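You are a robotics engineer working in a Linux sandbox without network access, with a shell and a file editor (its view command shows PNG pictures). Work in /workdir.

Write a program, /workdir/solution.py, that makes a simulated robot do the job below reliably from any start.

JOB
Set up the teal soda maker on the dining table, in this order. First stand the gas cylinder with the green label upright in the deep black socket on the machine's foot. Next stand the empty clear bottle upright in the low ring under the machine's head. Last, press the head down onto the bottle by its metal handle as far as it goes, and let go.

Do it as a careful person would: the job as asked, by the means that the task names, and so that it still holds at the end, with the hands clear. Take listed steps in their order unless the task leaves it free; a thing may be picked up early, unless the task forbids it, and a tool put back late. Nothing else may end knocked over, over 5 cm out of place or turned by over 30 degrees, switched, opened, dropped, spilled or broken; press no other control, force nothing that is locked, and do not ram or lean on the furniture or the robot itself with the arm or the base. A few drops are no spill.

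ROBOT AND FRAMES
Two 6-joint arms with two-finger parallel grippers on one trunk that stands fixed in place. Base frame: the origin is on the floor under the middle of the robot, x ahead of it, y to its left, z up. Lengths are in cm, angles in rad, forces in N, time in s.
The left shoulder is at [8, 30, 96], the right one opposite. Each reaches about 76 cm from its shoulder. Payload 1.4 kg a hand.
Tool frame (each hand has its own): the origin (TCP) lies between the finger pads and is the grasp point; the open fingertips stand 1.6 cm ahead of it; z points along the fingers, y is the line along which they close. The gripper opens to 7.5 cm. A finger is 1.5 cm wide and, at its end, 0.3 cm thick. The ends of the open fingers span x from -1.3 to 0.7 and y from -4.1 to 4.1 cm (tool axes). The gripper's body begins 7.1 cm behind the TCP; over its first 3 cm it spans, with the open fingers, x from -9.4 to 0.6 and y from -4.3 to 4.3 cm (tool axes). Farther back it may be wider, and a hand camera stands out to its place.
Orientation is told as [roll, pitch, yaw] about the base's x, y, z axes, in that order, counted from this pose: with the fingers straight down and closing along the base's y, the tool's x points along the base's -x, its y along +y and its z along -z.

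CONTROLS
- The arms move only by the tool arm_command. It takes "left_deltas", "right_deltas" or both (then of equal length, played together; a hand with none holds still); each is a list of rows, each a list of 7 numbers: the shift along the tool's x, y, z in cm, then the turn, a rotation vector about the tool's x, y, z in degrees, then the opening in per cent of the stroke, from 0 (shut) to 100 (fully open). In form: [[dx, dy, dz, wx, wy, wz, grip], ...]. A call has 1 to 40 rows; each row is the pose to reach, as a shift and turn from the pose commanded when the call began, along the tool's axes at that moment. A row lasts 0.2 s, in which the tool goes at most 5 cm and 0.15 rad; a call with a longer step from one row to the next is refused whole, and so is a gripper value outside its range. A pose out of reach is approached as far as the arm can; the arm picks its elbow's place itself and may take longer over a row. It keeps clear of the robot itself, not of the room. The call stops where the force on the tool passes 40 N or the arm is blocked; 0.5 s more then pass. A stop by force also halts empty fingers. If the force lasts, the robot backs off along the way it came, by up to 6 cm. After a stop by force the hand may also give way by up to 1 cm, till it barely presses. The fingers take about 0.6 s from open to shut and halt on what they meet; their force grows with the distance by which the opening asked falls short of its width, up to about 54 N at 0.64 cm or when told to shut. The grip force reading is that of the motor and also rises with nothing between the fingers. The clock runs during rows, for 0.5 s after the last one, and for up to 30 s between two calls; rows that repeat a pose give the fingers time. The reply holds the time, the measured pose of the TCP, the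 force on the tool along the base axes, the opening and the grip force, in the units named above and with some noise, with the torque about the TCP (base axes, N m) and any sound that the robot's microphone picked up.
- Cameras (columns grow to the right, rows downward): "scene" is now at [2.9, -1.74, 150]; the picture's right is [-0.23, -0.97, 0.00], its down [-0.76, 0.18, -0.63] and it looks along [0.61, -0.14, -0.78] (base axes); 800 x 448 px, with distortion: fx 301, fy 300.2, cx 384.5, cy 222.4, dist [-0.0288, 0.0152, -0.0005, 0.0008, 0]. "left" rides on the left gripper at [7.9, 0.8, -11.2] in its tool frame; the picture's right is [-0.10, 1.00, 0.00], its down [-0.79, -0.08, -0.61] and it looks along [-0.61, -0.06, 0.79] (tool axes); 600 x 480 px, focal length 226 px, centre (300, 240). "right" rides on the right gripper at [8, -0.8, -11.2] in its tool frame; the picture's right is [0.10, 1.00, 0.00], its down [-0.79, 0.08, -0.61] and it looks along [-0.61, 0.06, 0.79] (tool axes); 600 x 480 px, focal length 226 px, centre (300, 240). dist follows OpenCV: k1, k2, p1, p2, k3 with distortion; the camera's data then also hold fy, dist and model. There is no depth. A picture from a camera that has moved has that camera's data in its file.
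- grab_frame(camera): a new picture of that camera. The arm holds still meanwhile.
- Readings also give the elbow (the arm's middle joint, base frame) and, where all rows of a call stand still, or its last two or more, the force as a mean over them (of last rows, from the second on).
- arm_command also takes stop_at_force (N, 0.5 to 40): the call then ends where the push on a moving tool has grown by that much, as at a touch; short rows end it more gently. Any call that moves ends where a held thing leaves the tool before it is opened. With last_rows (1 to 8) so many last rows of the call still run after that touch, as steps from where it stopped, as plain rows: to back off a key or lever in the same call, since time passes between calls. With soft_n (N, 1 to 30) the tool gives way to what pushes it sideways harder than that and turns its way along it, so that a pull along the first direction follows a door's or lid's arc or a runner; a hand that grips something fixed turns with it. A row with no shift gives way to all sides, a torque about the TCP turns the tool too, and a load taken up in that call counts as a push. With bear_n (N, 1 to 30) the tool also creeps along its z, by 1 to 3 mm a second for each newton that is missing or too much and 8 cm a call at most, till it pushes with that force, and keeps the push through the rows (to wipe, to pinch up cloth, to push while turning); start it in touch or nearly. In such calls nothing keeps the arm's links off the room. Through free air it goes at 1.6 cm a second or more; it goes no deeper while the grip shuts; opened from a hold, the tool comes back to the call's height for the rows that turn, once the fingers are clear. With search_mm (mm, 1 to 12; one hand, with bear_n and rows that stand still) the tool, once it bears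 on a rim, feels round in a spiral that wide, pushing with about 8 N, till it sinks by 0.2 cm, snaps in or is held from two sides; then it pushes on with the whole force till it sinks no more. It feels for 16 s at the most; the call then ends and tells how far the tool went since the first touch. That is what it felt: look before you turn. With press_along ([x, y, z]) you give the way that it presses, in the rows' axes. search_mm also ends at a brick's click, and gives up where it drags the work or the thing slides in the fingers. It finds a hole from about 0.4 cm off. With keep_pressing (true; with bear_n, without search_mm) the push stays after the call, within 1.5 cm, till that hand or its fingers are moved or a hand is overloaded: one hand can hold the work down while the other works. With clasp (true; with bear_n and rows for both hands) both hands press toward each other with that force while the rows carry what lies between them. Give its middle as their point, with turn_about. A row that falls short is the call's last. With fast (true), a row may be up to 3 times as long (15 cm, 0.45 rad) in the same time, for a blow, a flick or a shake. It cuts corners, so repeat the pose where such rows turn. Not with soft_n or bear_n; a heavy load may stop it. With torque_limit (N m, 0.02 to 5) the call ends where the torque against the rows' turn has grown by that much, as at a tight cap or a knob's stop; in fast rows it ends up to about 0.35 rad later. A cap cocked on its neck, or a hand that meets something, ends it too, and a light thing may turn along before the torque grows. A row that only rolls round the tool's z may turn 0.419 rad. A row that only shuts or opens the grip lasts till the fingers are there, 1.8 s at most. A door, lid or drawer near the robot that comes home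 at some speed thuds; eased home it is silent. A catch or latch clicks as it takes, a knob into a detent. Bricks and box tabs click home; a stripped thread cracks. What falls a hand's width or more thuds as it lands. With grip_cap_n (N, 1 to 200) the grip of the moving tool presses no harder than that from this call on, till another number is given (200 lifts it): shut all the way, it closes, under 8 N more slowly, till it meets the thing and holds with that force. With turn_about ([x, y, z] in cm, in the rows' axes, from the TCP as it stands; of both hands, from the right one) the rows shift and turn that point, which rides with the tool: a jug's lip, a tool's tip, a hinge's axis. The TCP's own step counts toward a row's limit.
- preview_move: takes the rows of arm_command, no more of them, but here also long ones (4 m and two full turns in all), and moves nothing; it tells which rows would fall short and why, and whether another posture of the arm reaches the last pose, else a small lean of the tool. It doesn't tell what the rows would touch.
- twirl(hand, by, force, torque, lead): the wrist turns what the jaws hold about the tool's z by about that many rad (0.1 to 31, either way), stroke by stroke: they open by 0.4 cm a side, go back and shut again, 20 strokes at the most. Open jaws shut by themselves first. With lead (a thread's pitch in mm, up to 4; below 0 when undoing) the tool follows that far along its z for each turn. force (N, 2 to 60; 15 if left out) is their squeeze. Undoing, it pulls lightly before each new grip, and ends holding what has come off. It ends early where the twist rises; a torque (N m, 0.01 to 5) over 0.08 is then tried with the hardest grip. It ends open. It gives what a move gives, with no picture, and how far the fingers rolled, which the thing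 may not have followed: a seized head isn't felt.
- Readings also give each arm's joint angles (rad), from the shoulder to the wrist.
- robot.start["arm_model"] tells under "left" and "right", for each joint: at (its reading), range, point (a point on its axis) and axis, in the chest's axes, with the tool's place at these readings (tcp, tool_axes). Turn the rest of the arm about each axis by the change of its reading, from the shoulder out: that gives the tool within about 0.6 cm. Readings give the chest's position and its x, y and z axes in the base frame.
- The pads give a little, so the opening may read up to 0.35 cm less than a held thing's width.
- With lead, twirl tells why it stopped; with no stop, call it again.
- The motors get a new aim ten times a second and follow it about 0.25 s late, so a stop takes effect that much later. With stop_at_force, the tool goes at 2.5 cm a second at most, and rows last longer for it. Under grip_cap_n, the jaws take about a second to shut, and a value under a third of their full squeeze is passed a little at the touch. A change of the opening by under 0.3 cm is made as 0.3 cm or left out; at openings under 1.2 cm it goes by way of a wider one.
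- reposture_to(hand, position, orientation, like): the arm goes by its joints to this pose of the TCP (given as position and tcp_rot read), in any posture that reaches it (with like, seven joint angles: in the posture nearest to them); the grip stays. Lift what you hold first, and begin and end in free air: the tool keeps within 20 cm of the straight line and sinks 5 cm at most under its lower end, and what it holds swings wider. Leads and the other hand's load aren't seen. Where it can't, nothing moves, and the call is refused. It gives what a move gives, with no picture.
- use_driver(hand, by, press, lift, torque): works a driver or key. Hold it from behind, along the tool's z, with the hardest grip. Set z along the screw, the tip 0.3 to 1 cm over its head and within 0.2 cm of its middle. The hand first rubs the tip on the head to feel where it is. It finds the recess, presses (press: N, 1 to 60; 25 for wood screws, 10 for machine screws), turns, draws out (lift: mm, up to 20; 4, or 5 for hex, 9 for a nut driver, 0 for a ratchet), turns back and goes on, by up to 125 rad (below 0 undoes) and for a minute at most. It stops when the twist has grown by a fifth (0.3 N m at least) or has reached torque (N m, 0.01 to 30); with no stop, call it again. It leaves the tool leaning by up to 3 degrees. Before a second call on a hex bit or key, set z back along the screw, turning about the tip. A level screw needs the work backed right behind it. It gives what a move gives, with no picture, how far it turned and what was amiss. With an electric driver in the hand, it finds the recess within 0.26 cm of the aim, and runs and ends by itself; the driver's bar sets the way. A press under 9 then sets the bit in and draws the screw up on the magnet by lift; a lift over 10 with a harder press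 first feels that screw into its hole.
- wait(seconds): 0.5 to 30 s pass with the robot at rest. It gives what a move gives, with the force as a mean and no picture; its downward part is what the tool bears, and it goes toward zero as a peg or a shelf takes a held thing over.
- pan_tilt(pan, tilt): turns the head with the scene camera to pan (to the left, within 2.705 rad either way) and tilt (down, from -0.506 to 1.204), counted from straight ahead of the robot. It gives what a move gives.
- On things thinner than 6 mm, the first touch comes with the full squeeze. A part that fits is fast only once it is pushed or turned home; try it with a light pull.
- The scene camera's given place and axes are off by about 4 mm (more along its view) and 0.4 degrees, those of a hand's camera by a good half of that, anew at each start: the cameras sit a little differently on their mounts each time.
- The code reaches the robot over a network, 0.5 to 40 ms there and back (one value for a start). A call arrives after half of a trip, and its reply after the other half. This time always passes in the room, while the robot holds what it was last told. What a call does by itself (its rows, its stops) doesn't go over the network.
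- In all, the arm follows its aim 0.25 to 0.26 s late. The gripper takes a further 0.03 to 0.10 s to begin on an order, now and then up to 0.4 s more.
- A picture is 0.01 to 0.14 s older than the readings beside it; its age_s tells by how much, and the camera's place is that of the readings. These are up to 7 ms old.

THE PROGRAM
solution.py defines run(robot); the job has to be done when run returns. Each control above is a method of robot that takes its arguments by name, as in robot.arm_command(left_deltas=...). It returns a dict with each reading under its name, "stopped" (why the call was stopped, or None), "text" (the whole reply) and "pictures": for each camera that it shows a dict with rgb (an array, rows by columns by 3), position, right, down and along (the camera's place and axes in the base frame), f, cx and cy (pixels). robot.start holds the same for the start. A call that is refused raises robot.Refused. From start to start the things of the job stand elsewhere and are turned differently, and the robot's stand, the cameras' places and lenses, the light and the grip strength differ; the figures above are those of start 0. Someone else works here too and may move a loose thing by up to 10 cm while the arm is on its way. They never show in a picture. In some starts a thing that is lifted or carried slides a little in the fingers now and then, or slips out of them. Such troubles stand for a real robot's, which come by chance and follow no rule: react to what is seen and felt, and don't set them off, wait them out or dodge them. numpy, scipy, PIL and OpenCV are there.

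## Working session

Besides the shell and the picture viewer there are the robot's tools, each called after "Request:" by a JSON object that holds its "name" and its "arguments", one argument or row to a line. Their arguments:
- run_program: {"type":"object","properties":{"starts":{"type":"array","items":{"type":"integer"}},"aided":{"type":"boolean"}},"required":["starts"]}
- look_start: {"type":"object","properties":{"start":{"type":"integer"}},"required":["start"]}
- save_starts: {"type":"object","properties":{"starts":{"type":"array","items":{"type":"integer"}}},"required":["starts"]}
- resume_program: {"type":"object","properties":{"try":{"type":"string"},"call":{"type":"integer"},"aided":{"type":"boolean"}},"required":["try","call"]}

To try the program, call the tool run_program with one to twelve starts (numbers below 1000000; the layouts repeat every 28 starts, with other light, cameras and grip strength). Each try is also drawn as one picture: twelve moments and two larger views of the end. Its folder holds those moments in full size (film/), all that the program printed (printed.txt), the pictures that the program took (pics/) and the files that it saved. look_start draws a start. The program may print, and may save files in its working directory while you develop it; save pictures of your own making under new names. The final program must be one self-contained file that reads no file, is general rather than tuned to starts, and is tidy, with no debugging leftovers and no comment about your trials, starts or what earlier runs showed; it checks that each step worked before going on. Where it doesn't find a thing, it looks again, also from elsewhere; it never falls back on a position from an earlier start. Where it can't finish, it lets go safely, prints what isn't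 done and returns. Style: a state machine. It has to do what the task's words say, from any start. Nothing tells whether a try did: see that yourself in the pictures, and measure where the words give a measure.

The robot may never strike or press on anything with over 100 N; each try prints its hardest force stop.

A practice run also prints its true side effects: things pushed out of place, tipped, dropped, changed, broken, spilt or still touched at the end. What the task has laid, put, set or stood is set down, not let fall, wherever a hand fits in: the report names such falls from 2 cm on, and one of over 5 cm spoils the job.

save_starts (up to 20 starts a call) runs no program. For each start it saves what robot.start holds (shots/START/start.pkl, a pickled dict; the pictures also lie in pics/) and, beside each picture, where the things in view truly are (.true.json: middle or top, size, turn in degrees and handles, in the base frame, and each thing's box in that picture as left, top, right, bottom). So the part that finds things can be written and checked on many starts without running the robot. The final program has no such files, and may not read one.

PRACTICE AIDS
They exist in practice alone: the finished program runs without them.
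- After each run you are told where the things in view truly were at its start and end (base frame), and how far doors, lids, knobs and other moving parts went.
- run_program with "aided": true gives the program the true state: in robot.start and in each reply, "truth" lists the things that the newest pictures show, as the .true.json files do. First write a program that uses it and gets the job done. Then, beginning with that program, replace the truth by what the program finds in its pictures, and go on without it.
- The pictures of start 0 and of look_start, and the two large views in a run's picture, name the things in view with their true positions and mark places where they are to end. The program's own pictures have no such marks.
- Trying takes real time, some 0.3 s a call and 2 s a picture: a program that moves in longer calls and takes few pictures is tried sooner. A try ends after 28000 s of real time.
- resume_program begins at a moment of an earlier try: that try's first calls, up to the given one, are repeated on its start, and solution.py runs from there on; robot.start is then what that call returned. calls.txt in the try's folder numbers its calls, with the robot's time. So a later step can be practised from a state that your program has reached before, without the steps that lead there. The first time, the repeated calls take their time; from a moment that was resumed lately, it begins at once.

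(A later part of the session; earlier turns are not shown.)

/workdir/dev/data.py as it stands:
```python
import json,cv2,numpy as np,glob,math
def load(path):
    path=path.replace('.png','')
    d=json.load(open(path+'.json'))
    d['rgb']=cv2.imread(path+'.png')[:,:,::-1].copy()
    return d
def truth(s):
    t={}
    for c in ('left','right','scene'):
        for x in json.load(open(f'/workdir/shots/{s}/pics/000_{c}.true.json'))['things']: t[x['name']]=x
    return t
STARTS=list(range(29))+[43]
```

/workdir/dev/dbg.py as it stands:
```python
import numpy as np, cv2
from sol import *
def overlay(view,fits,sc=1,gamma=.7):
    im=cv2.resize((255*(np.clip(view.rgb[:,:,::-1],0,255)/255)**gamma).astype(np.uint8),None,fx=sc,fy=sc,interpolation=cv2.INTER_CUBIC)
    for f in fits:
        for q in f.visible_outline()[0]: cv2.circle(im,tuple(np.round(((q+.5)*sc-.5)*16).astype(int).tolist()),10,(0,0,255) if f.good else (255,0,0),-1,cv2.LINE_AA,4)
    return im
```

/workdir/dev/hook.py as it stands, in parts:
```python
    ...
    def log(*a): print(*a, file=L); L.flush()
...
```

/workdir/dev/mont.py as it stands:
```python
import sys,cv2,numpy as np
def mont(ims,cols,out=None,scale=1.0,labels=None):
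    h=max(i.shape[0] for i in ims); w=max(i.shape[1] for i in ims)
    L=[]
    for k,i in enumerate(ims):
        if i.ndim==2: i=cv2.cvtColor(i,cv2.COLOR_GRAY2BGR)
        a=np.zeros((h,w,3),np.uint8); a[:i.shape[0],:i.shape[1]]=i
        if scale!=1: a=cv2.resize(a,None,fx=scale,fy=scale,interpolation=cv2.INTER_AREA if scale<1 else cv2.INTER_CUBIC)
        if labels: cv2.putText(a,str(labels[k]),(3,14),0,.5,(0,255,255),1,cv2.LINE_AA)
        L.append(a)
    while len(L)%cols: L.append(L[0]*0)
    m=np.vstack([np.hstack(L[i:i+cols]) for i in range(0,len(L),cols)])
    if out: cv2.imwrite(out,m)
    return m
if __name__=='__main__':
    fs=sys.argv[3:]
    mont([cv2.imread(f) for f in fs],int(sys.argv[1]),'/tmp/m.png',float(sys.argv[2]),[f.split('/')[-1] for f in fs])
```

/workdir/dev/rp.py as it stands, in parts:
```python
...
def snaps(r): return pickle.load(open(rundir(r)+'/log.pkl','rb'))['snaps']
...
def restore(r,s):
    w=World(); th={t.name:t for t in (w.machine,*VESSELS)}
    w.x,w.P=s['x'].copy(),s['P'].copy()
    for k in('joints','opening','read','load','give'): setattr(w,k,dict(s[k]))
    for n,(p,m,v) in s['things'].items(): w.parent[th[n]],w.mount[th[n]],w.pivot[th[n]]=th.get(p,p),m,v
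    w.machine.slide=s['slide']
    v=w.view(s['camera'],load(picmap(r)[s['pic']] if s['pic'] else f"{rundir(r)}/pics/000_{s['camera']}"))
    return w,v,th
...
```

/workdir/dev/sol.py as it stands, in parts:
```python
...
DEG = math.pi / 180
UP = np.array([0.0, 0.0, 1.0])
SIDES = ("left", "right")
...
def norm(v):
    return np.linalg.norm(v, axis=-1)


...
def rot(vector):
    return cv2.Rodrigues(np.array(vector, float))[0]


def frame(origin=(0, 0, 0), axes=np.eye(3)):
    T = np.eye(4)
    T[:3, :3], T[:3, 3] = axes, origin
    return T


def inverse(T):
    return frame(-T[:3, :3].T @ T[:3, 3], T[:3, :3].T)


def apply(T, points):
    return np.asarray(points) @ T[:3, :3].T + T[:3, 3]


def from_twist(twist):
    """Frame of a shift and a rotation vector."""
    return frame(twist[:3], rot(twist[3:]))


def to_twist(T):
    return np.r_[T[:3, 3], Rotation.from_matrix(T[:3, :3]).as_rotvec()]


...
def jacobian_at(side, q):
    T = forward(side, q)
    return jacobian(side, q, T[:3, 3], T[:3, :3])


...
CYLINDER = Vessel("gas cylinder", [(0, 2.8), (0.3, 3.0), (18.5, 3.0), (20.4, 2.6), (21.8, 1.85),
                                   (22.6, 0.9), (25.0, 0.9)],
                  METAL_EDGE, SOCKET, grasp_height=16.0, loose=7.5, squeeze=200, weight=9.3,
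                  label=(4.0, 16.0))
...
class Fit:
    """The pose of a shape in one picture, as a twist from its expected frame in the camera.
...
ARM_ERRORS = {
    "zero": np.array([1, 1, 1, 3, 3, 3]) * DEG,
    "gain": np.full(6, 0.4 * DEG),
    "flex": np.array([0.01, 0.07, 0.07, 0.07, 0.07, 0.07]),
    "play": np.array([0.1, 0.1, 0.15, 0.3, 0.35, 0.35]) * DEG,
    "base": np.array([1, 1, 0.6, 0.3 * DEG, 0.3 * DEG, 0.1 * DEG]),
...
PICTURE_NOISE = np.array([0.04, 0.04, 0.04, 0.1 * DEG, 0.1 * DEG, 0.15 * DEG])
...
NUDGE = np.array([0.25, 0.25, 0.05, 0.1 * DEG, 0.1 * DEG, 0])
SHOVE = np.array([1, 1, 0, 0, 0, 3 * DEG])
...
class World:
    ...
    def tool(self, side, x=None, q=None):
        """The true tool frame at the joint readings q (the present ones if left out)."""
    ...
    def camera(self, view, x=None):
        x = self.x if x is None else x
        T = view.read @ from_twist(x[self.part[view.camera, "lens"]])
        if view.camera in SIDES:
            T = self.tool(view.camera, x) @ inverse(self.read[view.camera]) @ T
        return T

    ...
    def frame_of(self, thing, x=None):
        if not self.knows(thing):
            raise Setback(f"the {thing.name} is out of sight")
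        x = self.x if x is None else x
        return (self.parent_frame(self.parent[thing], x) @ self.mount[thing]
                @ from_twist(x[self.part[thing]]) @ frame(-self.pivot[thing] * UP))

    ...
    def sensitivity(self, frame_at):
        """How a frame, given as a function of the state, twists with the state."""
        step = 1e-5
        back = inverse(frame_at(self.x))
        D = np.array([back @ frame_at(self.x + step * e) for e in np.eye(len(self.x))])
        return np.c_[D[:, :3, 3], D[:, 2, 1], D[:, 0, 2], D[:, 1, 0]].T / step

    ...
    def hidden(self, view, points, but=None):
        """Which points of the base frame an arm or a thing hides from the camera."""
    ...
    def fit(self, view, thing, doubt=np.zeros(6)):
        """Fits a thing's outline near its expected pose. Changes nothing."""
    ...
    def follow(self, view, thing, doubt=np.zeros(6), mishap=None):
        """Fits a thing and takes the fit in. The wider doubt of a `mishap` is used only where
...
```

```bash
cd /workdir/runs && ls -d 01[6-9]* | tr '\n' ' '; echo; for s in 69 97 37 42 40; do echo "-- $s"; grep -E '== approach|XX' 018_start$s/log.txt | sed 's/== approach call//; s/  */ /g' | cut -c1-90; done; for d in 01[468]_start*; do awk -v d=$d '/== lift/{t=$6;c=$4} /^ +m /{last=$0} /left the tool/&&/!!/{s=last; sub(/.* T /,"",s); print d,"lift",c,"slip",$2,s}' $d/log.txt; done
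```

```text
016_start29 016_start30 016_start32 016_start33 016_start35 016_start36 017_start31 018_start34 018_start37 018_start38 018_start39 018_start40 018_start42 018_start43 018_start44 018_start69 018_start71 018_start97 018_start99 
-- 69
 3 t 6.9 left bottle dip 15 [57.8 15.76 75.96]
 60 t 82.6 right gas cylinder dip 0 None
 83 t 114.8 right gas cylinder dip 0 None
 107 t 148.3 right gas cylinder dip 0 None
 133 t 184.8 right gas cylinder dip -8 [ 69.54 -20.33 75.96]
 157 t 246.1 right gas cylinder dip -8 [ 69.54 -20.33 75.96]
 181 t 307.4 right gas cylinder dip -8 [ 69.54 -20.33 75.96]
 235 t 405.5 right gas cylinder dip 15 None
 XX Setback('the gas cylinder left the right hand')
 265 t 445.6 right gas cylinder dip 15 None
 360 t 553.4 left bottle dip 0 None
-- 97
 3 t 6.8 left bottle dip 15 [58.26 16.08 76.19]
 XX Setback('the bottle left the left hand')
 38 t 57.5 left bottle dip 15 [55.26 16.08 76.19]
 94 t 128.3 right gas cylinder dip 0 None
 200 t 252.7 left bottle dip 15 [64.26 16.07 76.19]
 250 t 319.3 left gas cylinder dip 15 None
 321 t 400.9 left bottle dip 0 None
-- 37
 3 t 6.8 left bottle dip 15 [56.81 21.64 75.94]
 69 t 96.3 left bottle dip 15 [65.81 21.64 75.94]
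 116 t 161.3 right gas cylinder dip 15 [50.81 18.65 75.94]
 187 t 262.9 left gas cylinder dip 15 None
 260 t 346.5 left bottle dip 8 None
-- 42
 3 t 6.9 left bottle dip 15 [52.66 20.98 75.84]
 61 t 84.1 left bottle dip 15 [64.66 20.99 75.84]
 112 t 149.4 right gas cylinder dip 15 None
 219 t 274.9 left bottle dip 0 None
-- 40
 3 t 6.8 left bottle dip 15 [65.04 26.19 76.36]
 68 t 94.8 right gas cylinder dip 8 [34.95 5.31 76.36]
 XX Setback('the gas cylinder left the right hand')
 116 t 159.3 left gas cylinder dip 15 None
 184 t 237.4 left bottle dip 8 None
014_start17 lift 23 slip 31 [-27.8  -9.8   2.1] 1
014_start27 lift 75 slip 78 [ 18.4 -14.1   0.5] 1
016_start35 lift 149 slip 152 [ 18.6 -14.1   0.9] 0
016_start35 lift 194 slip 197 [ 18.9 -14.2   0. ] 1
018_start38 lift 82 slip 84 [ 18.9 -14.    0. ] 0
018_start40 lift 88 slip 109 [-19.9  -6.1   5.4] 1
018_start69 lift 255 slip 258 [  5.4 -16.7   1.1] 1
018_start97 lift 23 slip 31 [-24.9  -8.    2.3] 1
```

View /workdir/runs/018_start69/film.png

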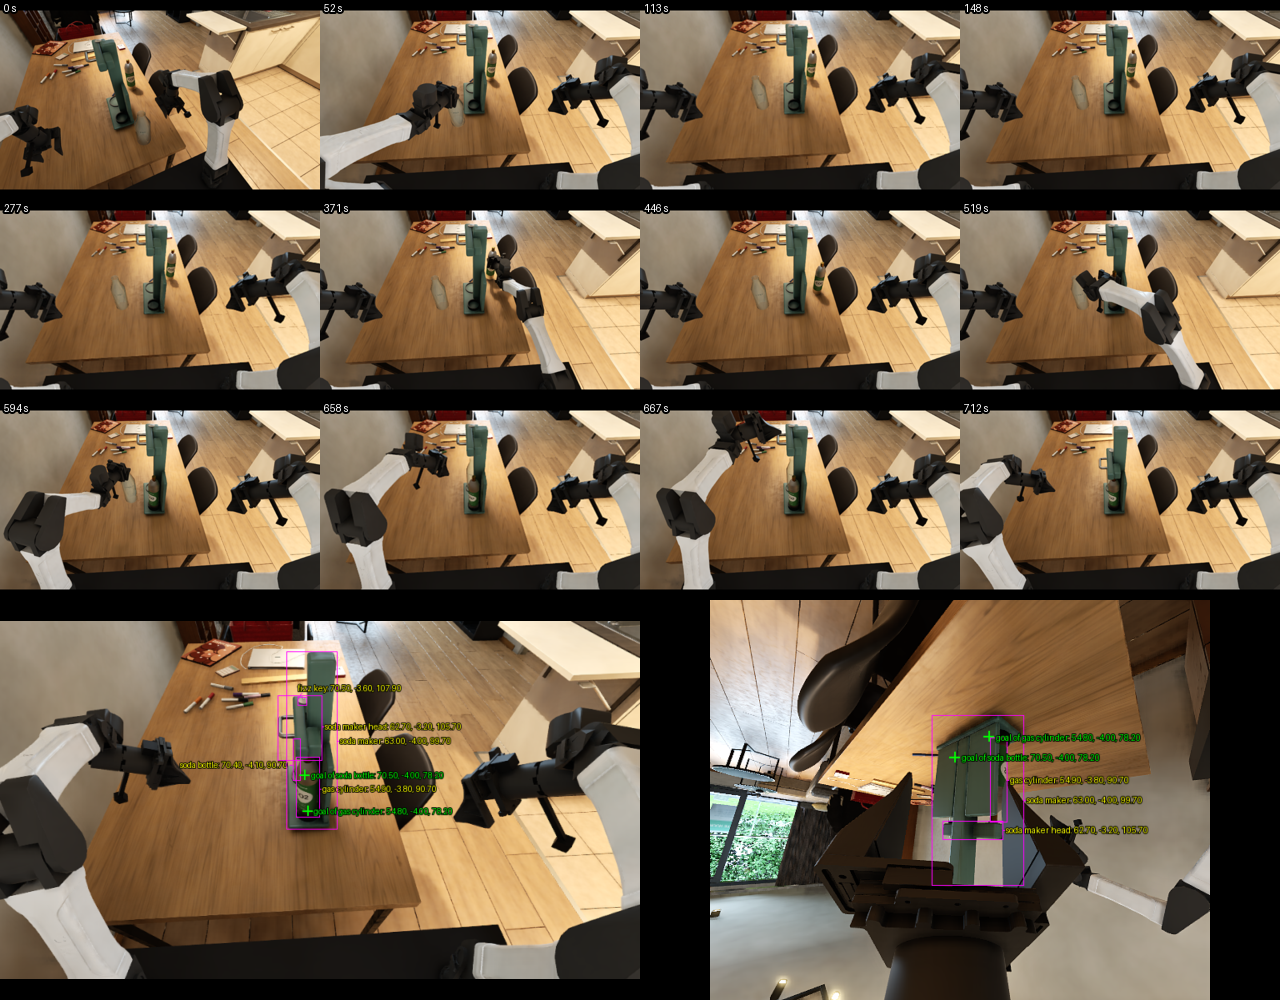

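```bash
cd /workdir/dev && ./lg 018_start69 60 82 | cut -c1-150; grep -E 'BAD.*right gas' ../runs/018_start69/log.txt | sed 's/  */ /g' | cut -c1-140; P=$(grep -E 'BAD.*right gas' ../runs/018_start69/log.txt | awk '$4>0{print $4}' | head -2 | tr '\n' ' '); python rp.py 018_start69 2 1 $P
```

```text
 fit 0.60/330 d0.2 60 scene mac [62.97 -4.39 75.95] -0.3
 fit 0.55/188 d0.2 60 scene gas table [19.11 -14.01 0.01] tilt [-0.03 -0.02] ERR [0.2 -0.01 0.01] tt 0
 fit 0.64/165 d1.0 60 scene bot table [-5.04 20.29 0.01] tilt [-0.03 -0.03] ERR [0.35 0.09 0.01] tt 0
== choose call 60 t 82.6
== approach call 60 t 82.6 right gas cylinder dip 0 None
 m 61 r 1 [34.3 -35.4 104.4] err [-0.14 -0. 0.09] b0.0 w 7.5 Fz -2.4 T [18.9 -14. 0.] 0
 m 62 r 16 [62.2 -22.7 96.1] err [-0.17 -0.15 -0.16] b0.0 w 7.5 Fz 0.3 T [18.9 -14. 0.] 0
 fit 0.60/330 d0.1 64 scene mac [62.91 -4.46 75.94] -0.3
 fit 0.55/188 d0.1 64 scene gas table [19.1 -14. 0.01] tilt [-0.04 -0.03] ERR [0.2 -0.01 0.01] tt 0
 fit 0.63/165 d0.4 64 scene bot table [-5.01 20.31 0.] tilt [-0.05 -0.05] ERR [0.38 0.1 0.] tt 0
 fit 0.64/190 d1.5 66 right gas table [19.42 -13.11 0.01] tilt [-0.04 -0.03] ERR [0.51 0.89 0.01] tt 0
 fit 0.64/51 d3.2 66 right mac [62.99 -4.44 76.01] -0.3
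 m 67 r 9 [74.4 -19.4 89.8] err [0.02 -0.01 0.06] b0.0 w 7.5 Fz 1.9 T [18.9 -14. 0.] 0
== grasp call 67 t 95.1
 fit 0.67/121 d0.8 69 right gas table [19.25 -13.74 0.03] tilt [-0.07 0.01] ERR [0.33 0.27 0.03] tt 0
 BAD 0.88/18 d0.4 69 right mac [62.99 -4.44 76.] -0.3
 m 70 r 4 [78.2 -19. 90.1] err [0.05 -0.08 0.21] b0.0 w 7.5 Fz 3.1 T [18.9 -14. 0.] 0
 fit 0.69/112 d2.6 72 right gas table [18.8 -13.99 0.06] tilt [-0.06 0.01] ERR [-0.12 0.01 0.06] tt 0
 BAD 0.83/17 d0.6 72 right mac [62.99 -4.44 75.98] -0.3
 m 73 r 5 [82.2 -18.6 90.6] err [0. -0.06 0.05] b0.0 w 7.5 Fz 2.3 T [18.9 -14. 0.] 0
 BAD 0.29/91 d0.6 75 right gas table [18.8 -13.99 0.06] tilt [-0.06 0.01] ERR [-0.12 0.01 0.06] tt 0
 BAD 0.00/10 d0.0 75 right mac [62.99 -4.44 75.98] -0.3
 m 76 r 8 [74.4 -19.2 88.9] err [-0.12 0.2 -1.21] b0.0 w 7.5 Fz -3.2 T [18.9 -14. 0.] 0
== recover call 76 t 104.1
 m 77 r 4 [74.5 -19.3 89.7] err [-0.01 0.08 -0.4] b0.0 w 7.5 Fz -2.6 T [18.9 -14. 0.] 0
 fit 0.60/330 d0.2 79 scene mac [62.98 -4.45 75.98] -0.3
 search gas cylinder unknown
 fit 0.64/165 d0.3 79 scene bot table [-5.01 20.32 0.] tilt [-0.09 -0.04] ERR [0.37 0.11 0.] tt 0
 m 80 r 23 [35.3 -34.9 104.4] err [-0.08 0.07 0.01] b0.0 w 7.5 Fz -0.9 T [18.9 -14. 0.] 0
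== survey call 80 t 112.8
 BAD 0.00/0 d0.0 0 right gas table [ 19.02 -14. 0. ] tilt [-0. 0.] ERR [0.12 0. 0. ] true tilt 0
 BAD 0.29/91 d0.6 75 right gas table [ 18.8 -13.99 0.06] tilt [-0.06 0.01] ERR [-0.12 0.01 0.06] true tilt 0
 BAD 0.29/93 d1.0 99 right gas table [ 18.87 -13.97 0.05] tilt [-0.08 -0. ] ERR [-0.05 0.03 0.05] true tilt 0
 BAD 0.30/87 d0.5 125 right gas table [ 18.79 -13.95 0.05] tilt [-0.11 -0.02] ERR [-0.14 0.04 0.05] true tilt 0
 BAD 0.29/84 d0.4 149 right gas table [ 18.78 -14.08 0.04] tilt [-0.15 -0.04] ERR [-0.15 -0.09 0.04] true tilt 0
 BAD 0.28/86 d0.4 173 right gas table [ 18.74 -13.98 0.04] tilt [-0.16 -0.04] ERR [-0.19 0.01 0.04] true tilt 0
```

View /tmp/m.png

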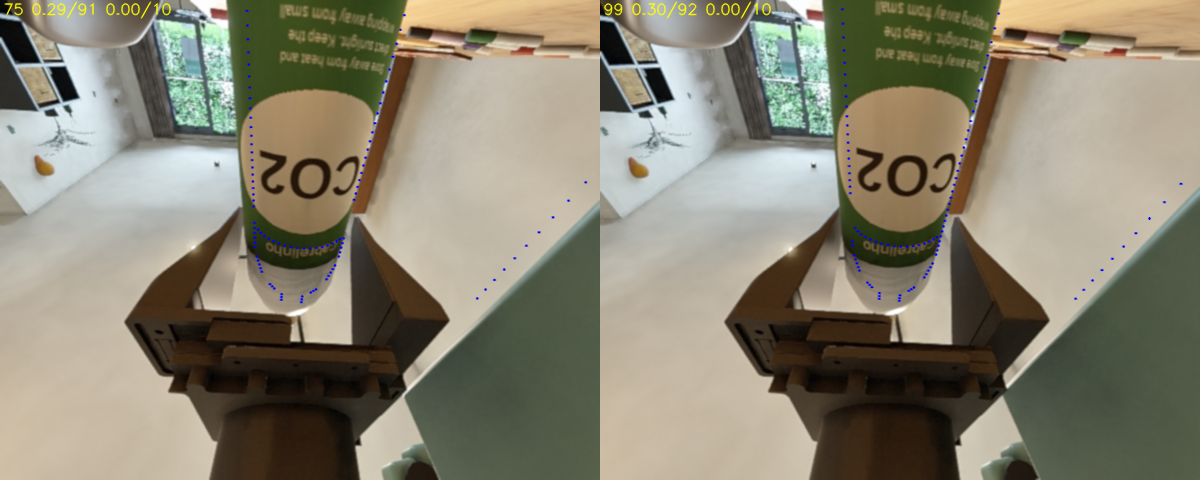

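```bash
cd /workdir/dev && grep -E 'right mac' ../runs/018_start69/log.txt | sed 's/  */ /g' | awk 'NR<9||NR%6==0' | cut -c1-150; python - <<'EOF'
from rp import *
r='018_start69'; S=snaps(r)
for p in (66,69,72,75,96,99):
    s=[s for s in S if s['pic']==p and s['thing']=='gas cylinder']
    if not s: continue
    w,v,th=restore(r,s[0]); out=[]
    for d in (NUDGE,SHOVE*[1,1,0,0,0,0],np.array([1,1,1,.02,.02,0])):
        f=w.fit(v,CYLINDER,d); T=inverse(w.tool('right'))@w.camera(v)@f.expected@from_twist(f.twist[:6])
        out+=['%.2f/%d'%(f.support,f.count),apply(T,16*UP),f.twist[6:]]
    print(p,w.read['right'][:3,3],w.tool('right')[:3,3],w.joints['right'][2]/DEG,*out)
EOF
python rp.py 018_start69 3 0.9 66 69 72
```

```text
 fit 0.51/47 d2.0 0 right mac [62.88 -4.33 75.93] -0.3 zero [ 0.66 -0.67 -0.32 -2.84 -0.6 -4.4 ] base [-0.81 0.12 0.07]
 fit 0.64/51 d3.2 66 right mac [62.99 -4.44 76.01] -0.3 zero [ 0.13 -0.7 -0.3 -3.3 -0.48 -3.98] base [-1.5 -0.11 -0.31]
 BAD 0.88/18 d0.4 69 right mac [62.99 -4.44 76. ] -0.3 zero [ 0.21 -0.52 -0.23 -3.68 -0.57 -3.81] base [-1.6 -0.16 -0.24]
 BAD 0.83/17 d0.6 72 right mac [62.99 -4.44 75.98] -0.3 zero [ 0.3 -0.55 -0.11 -4.06 -0.63 -3.73] base [-1.54 -0.23 -0.17]
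 BAD 0.00/10 d0.0 75 right mac [62.99 -4.44 75.98] -0.3 zero [ 0.3 -0.55 -0.11 -4.06 -0.63 -3.73] base [-1.54 -0.23 -0.17]
 fit 0.66/38 d1.5 89 right mac [62.93 -4.46 75.98] -0.3 zero [ 0.22 -0.43 -0.18 -4.13 -0.89 -3.72] base [-1.61 -0.03 -0.19]
 BAD 0.88/19 d0.2 92 right mac [62.93 -4.46 75.98] -0.3 zero [ 0.22 -0.42 -0.18 -4.16 -0.89 -3.71] base [-1.62 -0.03 -0.19]
 BAD 0.84/16 d0.6 96 right mac [62.93 -4.46 75.97] -0.3 zero [ 0.29 -0.53 0.01 -4.32 -0.93 -3.67] base [-1.52 -0.08 -0.16]
 BAD 0.86/16 d0.7 120 right mac [62.89 -4.45 75.96] -0.3 zero [ 0.21 -0.57 0.24 -4.6 -0.99 -3.63] base [-1.54 0.01 -0.14]
 fit 0.67/37 d0.5 163 right mac [62.84 -4.46 75.94] -0.3 zero [ 0.15 -0.67 0.45 -4.64 -1.09 -3.61] base [-1.53 0.09 -0.13]
 BAD 0.80/15 d0.2 193 right mac [62.82 -4.48 75.93] -0.3 zero [ 0.11 -0.9 0.72 -4.69 -1.05 -3.61] base [-1.4 0.11 -0.15]
 fit 0.61/32 d0.7 244 right mac [62.97 -4.18 75.87] -0.1 zero [ 0.87 -1.39 2.23 -5.52 -1.16 -3.34] base [-0.5 -0.28 0.15]
 BAD 0.65/24 d0.6 280 right mac [62.99 -4.17 75.87] -0.1 zero [ 0.91 -1.4 2.35 -5.73 -1.06 -3.25] base [-0.48 -0.31 0.18]
 fit 0.44/190 d1.7 413 right mac [63.12 -4.15 75.77] -0.1 zero [ 0.75 -0.83 1.87 -6.06 -0.77 -3.18] base [-0.76 -0.18 0.16]
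66 [ 62.25 -22.72  96.14] [ 62.39 -22.5   97.6 ] 79.91884990013895 0.64/189 [-7.09  0.78 20.2 ] [-0.29 -0.03] 0.64/190 [-7.12  0.82 20.29] [-0.31 -0.03] 0.64/190 [-7.08  0.82 20.21] [-0.33 -0.03]
69 [ 74.38 -19.36  89.84] [ 73.01 -19.65  92.01] 78.52296770010344 0.67/121 [-0.11 -0.12  9.44] [-0.05 -0.  ] 0.67/121 [-0.12 -0.12  9.48] [0.01 0.01] 0.68/121 [-0.1  -0.12  9.49] [0.05 0.01]
72 [ 78.18 -18.97  90.09] [ 76.61 -19.22  92.22] 60.87047418346461 0.69/112 [-0.19 -0.18  5.2 ] [0.17 0.04] 0.68/112 [-0.14 -0.18  5.11] [0.01 0.01] 0.68/112 [-0.18 -0.18  5.19] [0.09 0.02]
75 [ 82.2  -18.64  90.61] [ 80.59 -18.82  92.15] 25.788571411873676 0.29/91 [ 0.05 -0.07  1.12] [0.02 0.  ] 0.72/67 [-0.32 -0.48 -0.18] [-0.04 -0.  ] 0.55/70 [ 1.07 -0.46 -0.14] [0.03 0.01]
96 [ 78.33 -18.84  90.37] [ 76.68 -19.02  92.18] 59.74208782720605 0.66/113 [ 0.04 -0.36  5.03] [0.2  0.04] 0.66/112 [ 0.1  -0.36  4.93] [0.05 0.01] 0.67/112 [ 0.06 -0.36  5.  ] [0.09 0.01]
99 [ 82.16 -18.72  90.67] [ 80.54 -18.84  92.03] 26.053334807483726 0.30/92 [ 0.11 -0.25  1.19] [0.01 0.  ] 0.71/69 [-0.25 -0.63 -0.16] [-0.05 -0.  ] 0.56/71 [ 1.13 -0.63 -0.09] [0.02 0.01]
```

View /tmp/m.png

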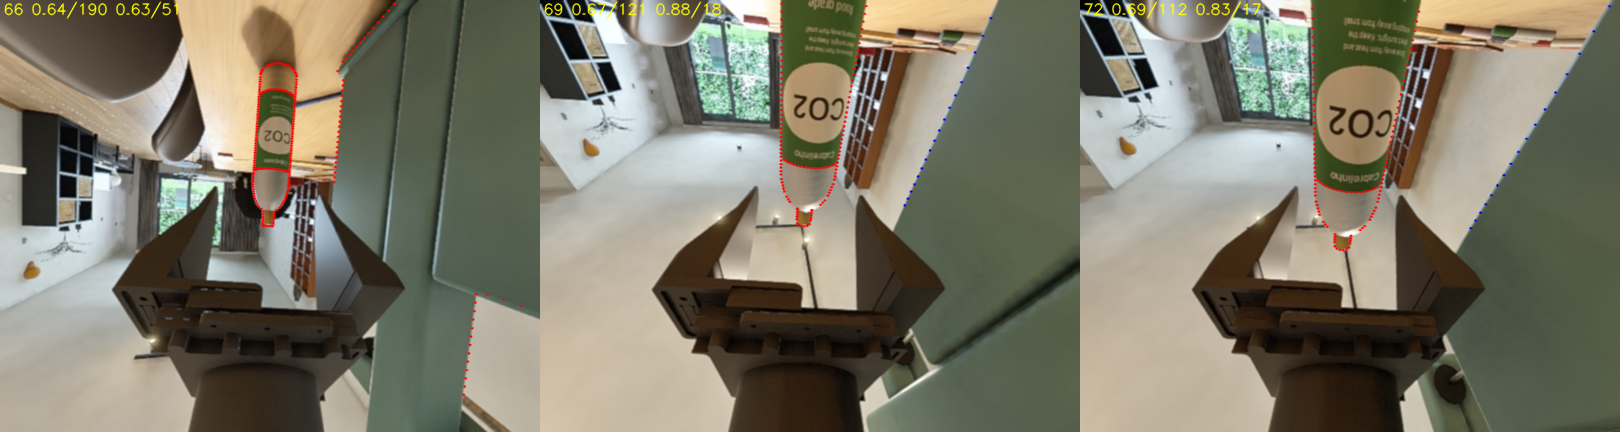

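```bash
cd /workdir/dev && cat > t16.py <<'EOF'
# gathers linearised hand-camera measurements against the truth
from rp import *
import multiprocessing as mp
def one(r):
    try: S=snaps(r)
    except Exception: return []
    out=[]
    for side in SIDES:
        ss=[s for s in S if s['camera']==side and s['good'] and s['support']>.4 and
            ((s['thing']=='machine' and s['count']>=80 and s['slide']==0) or (s['thing']=='gas cylinder' and s['things']['gas cylinder'][0]=='table' and s['count']>=60 and 'gas cylinder' in s['fresh']))]
        x0=S[-1]['x']; rows=[]; seen=[]
        for s in ss:
            q=s['joints'][side]
            if any(norm(q-a)<.25 for a in seen): continue
            seen.append(q)
            w,v,th=restore(r,s); t=th[s['thing']]; w.follow(v,t,*s['args']); cam=w.camera(v); est=w.frame_of(t)
            pr=np.diag(np.array([.6,.6,.6,.02,.02,.02])**2)
            f=Fit(v,t,inverse(cam)@est,pr,lambda p:w.hidden(v,apply(cam,p),t),w.rng)
            if f.support<.4: continue
            info=np.linalg.inv(f.spread[:6,:6])-np.linalg.inv(pr); sc=np.sqrt(np.diag(pr))
            ev,U=np.linalg.eigh(info*np.outer(sc,sc)); k=ev>1; A=(U[:,k]*np.sqrt(ev[k])).T/sc
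            z=A@f.twist[:6]*(1+1/ev[k])
            tm=s['truth']['soda maker']
            T=frame([*tm['centre'][:2],76],rot((tm['yaw']-180)*DEG*UP)) if t is w.machine else frame([*s['truth']['gas cylinder']['centre'][:2],76])
            w.x=x0.copy(); w.x[w.part[side,'play']]=0
            pred=lambda x:inverse(w.camera(v,x))@T
            H=w.sensitivity(pred); res=to_twist(inverse(pred(w.x))@f.expected)
            i=slice(w.part[side,'zero'].start,w.part[side,'lens'].stop)
            rows.append(dict(H=A@H[:,i],z=z+A@(res+H[:,i]@w.x[i]),A=A,q=q,pic=s['pic'],thing=s['thing']))
        if rows: out.append((r,side,rows,S[0]['joints'][side]))
    return out
if __name__=='__main__':
    R=[d.split('/')[-1] for d in sorted(glob.glob('../runs/01[23468]_start*'))]
    R=list({r.split('_')[1]:r for r in R}.values())
    with mp.Pool(2) as p: res=sum(p.map(one,R),[])
    pickle.dump(res,open('/tmp/t16.pkl','wb')); print(len(res),sum(len(a[2]) for a in res))
EOF
export OMP_NUM_THREADS=1 OPENBLAS_NUM_THREADS=1; time python t16.py
cat > t17.py <<'EOF'
from dbg import *
import pickle
np.set_printoptions(precision=2,suppress=True,linewidth=200)
D=pickle.load(open('/tmp/t16.pkl','rb'))
play=slice(18,24); keep=np.r_[0:18,24:42]
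def stats(pl=ARM_ERRORS['play'],pn=PICTURE_NOISE):
    out=[]
    for r,side,rows,q0 in D:
        L=[]
        for m in rows:
            R=np.eye(len(m['z']))+(m['H'][:,play]*pl**2)@m['H'][:,play].T+(m['A']*pn**2)@m['A'].T
            W=np.linalg.inv(np.linalg.cholesky(R)); L.append((W@m['H'][:,keep],W@m['z'],np.log(np.diag(W)).sum()))
        out.append(L)
    return out
def post(L,mu,C,wt=None):
    H=np.concatenate([l[0] for l in L]); z=np.concatenate([l[1] for l in L])-H@mu
    S=H@C@H.T+np.eye(len(z)); K=np.linalg.solve(S,H@C).T
    return mu+K@z,C-K@H@C,-.5*z@np.linalg.solve(S,z)-.5*np.linalg.slogdet(S)[1]+sum(l[2] for l in L)
if __name__=='__main__':
    Ls=stats(); sg=np.concatenate([np.array([1,1,1,3,3,3])*DEG,np.full(6,.4*DEG),[.01]+[.07]*5,np.zeros(6),[1,1,.6,.3*DEG,.3*DEG,.1*DEG],ARM_ERRORS['tool'],ARM_ERRORS['lens']])[keep]; C=np.diag(sg**2); mu=np.zeros(36)
    mask=np.eye(36); b=np.r_[0:6,18:21]; mask[np.ix_(b,b)]=1
    for it in range(151):
        P=[post(L,mu,C) for L in Ls]
        if it%50==0: print(it,round(sum(p[2] for p in P)))
        X=np.array([p[0] for p in P]); mu=X.mean(0)*np.r_[np.zeros(12),np.ones(6),np.zeros(18)]; C=((X-mu).T@(X-mu)/len(X)+np.mean([p[1] for p in P],0))*mask
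    u=np.r_[[DEG]*12,[1]*6,[1,1,1,DEG,DEG,DEG]*3]; s=np.sqrt(np.diag(C))
    print((s/u).reshape(-1,6)); print('flex mean',mu[12:18]); print((C/np.outer(s,s))[np.ix_(b,b)])
    print('coupling',(C[np.ix_([0,1,2],[3,4,5])]@np.linalg.inv(C[3:6,3:6])))
    J=jacobian_at('left',D[0][3])[:,:3].T; print('null',-np.linalg.solve(J[:,:3],J[:,3:]),D[0][3])
EOF
python t17.py
```

```text
86 729
0 -7363
50 -6641
100 -6633
150 -6630
[[0.52 0.34 0.58 2.56 1.37 2.05]
 [0.03 0.06 0.02 0.02 0.06 0.06]
 [0.01 0.01 0.02 0.01 0.03 0.07]
 [0.91 0.3  0.46 0.14 0.65 0.02]
 [0.28 0.1  0.04 0.05 0.05 0.09]
 [0.16 0.04 0.2  0.05 0.06 0.07]]
flex mean [-0.    0.03  0.   -0.04  0.06  0.  ]
[[ 1.    0.38  0.31  0.04 -0.84 -0.03  0.18 -0.03  0.56]
 [ 0.38  1.   -0.56  0.57 -0.1   0.12  0.43 -0.5  -0.06]
 [ 0.31 -0.56  1.   -0.5  -0.26 -0.17 -0.19  0.17  0.62]
 [ 0.04  0.57 -0.5   1.    0.09  0.14  0.94 -0.21 -0.41]
 [-0.84 -0.1  -0.26  0.09  1.    0.01  0.01 -0.43 -0.22]
 [-0.03  0.12 -0.17  0.14  0.01  1.    0.06 -0.48 -0.23]
 [ 0.18  0.43 -0.19  0.94  0.01  0.06  1.   -0.19 -0.18]
 [-0.03 -0.5   0.17 -0.21 -0.43 -0.48 -0.19  1.   -0.29]
 [ 0.56 -0.06  0.62 -0.41 -0.22 -0.23 -0.18 -0.29  1.  ]]
coupling [[ 0.03 -0.32 -0.01]
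 [ 0.08 -0.04  0.01]
 [-0.11 -0.09 -0.03]]
null [[ 0.   -0.39 -0.1 ]
 [ 0.73 -0.    0.  ]
 [-1.26 -0.   -0.  ]] [ 0.    0.9   0.87  1.35 -0.01 -0.01]
real	1m21.513s
user	2m27.847s
sys	0m1.148s
```

```bash
cd /workdir/dev && export OMP_NUM_THREADS=1 OPENBLAS_NUM_THREADS=1; cat > t18.py <<'EOF'
from t17 import *
Ls=stats(); J=jacobian_at('left',D[0][3])[:,:3].T; N=np.r_[-np.linalg.solve(J[:,:3],J[:,3:]),np.eye(3)]
u=np.r_[[DEG]*12,[1]*6,[1,1,1,DEG,DEG,DEG]*3]
for name in('joints','base'):
    sg=np.r_[[.4]*6,[.2]*6,[.01]+[.04]*5,[.25,.25,.25,.15,.15,.1],[.2,.2,.2,.2,.2,.1],[.13,.13,.2,.17,.17,.17]]*u; C=np.diag(sg**2); mu=np.zeros(36)
    B=np.zeros((36,3))
    if name=='joints': B[:6]=N
    else: B[3:6]=np.eye(3); B[18:21]=-J[:,3:]
    C+=B@B.T*(3*DEG)**2
    mask=np.eye(36); b=np.r_[0:6,18:21]; mask[np.ix_(b,b)]=1
    for it in range(151):
        P=[post(L,mu,C) for L in Ls]
        if it%75==0: print(name,it,round(sum(p[2] for p in P)))
        X=np.array([p[0] for p in P]); mu=X.mean(0)*np.r_[np.zeros(12),np.ones(6),np.zeros(18)]; C=((X-mu).T@(X-mu)/len(X)+np.mean([p[1] for p in P],0))*mask
    s=np.sqrt(np.diag(C))
    print((s/u).reshape(-1,6)); print('flex mean',mu[12:18])
    print('coupling',(C[np.ix_([0,1,2,18,19,20],[3,4,5])]@np.linalg.inv(C[3:6,3:6])).T)
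    print('abs wrist',np.percentile(np.abs(X[:,3:6])/DEG,[10,50,90,100],axis=0).T)
EOF
python t18.py
```

```text
joints 0 -7596
joints 75 -6635
joints 150 -6630
[[0.52 0.35 0.58 2.56 1.37 2.05]
 [0.03 0.06 0.02 0.02 0.06 0.05]
 [0.01 0.01 0.02 0.01 0.03 0.04]
 [0.91 0.3  0.45 0.14 0.63 0.02]
 [0.28 0.1  0.04 0.05 0.05 0.09]
 [0.17 0.04 0.2  0.05 0.05 0.07]]
flex mean [-0.    0.03 -0.   -0.03  0.04  0.  ]
coupling [[ 0.03  0.08 -0.11 19.59 -0.76 -3.73]
 [-0.32 -0.04 -0.09 -2.77 -5.28 -3.56]
 [-0.01  0.01 -0.03 -1.85 -3.85 -2.32]]
abs wrist [[0.47 1.57 3.97 6.52]
 [0.2  0.75 2.27 3.86]
 [0.34 1.49 3.36 4.42]]
base 0 -7069
base 75 -6635
base 150 -6630
[[0.52 0.34 0.58 2.56 1.37 2.05]
 [0.03 0.06 0.02 0.02 0.06 0.05]
 [0.01 0.01 0.02 0.01 0.03 0.04]
 [0.91 0.3  0.45 0.14 0.63 0.02]
 [0.28 0.1  0.04 0.05 0.05 0.09]
 [0.17 0.04 0.2  0.05 0.05 0.07]]
flex mean [-0.    0.03 -0.   -0.03  0.04  0.  ]
coupling [[ 0.03  0.08 -0.11 19.58 -0.76 -3.75]
 [-0.32 -0.04 -0.09 -2.77 -5.28 -3.56]
 [-0.01  0.01 -0.03 -1.86 -3.85 -2.34]]
abs wrist [[0.47 1.57 3.97 6.54]
 [0.2  0.75 2.27 3.86]
 [0.34 1.49 3.36 4.42]]
```

```bash
cd /workdir/dev; ls; wc -l p*.py hook.py; cat build.sh; cat ed.py
```

```text
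an1.py
an2.py
an3.py
an4.py
ba.pkl
ba.py
ba2.py
build.sh
data.py
dbg.py
e1.py
e2.py
ed.py
er.py
ex1.py
ex2.py
ex3.py
ex4.py
hook.py
kin.py
lg
mont.py
mv.py
old
p1_geometry.py
p2_shapes.py
p3_vision.py
p4_world.py
p5_plan.py
p6_arm.py
p7_job.py
pr.sh
rp.py
smoke.py
sol.py
st.py
t1.py
t10.py
t11.py
t12.py
t13.py
t14.py
t15.py
t16.py
t17.py
t18.py
t2.py
t3.py
t4.py
t5.py
t6.py
t7.py
t8.py
t9.py
vis0.py
  204 p1_geometry.py
  246 p2_shapes.py
  223 p3_vision.py
  310 p4_world.py
  328 p5_plan.py
  139 p6_arm.py
  458 p7_job.py
   90 hook.py
 1998 total
cd /workdir/dev && cat p[0-9]_*.py > sol.py
case "$1" in dev) cat sol.py hook.py > ../solution.py;; final) cp sol.py ../solution.py;; esac
def ed(f,*pairs):
    s=open('/workdir/dev/'+f).read()
    for a,b in zip(pairs[::2],pairs[1::2]):
        if isinstance(a,tuple):
            i=s.index(a[0]); j=s.index(a[1],i); s=s[:i]+b+s[j:]
        else:
            assert s.count(a)==1,(f,s.count(a),a); s=s.replace(a,b)
    open('/workdir/dev/'+f,'w').write(s)
```

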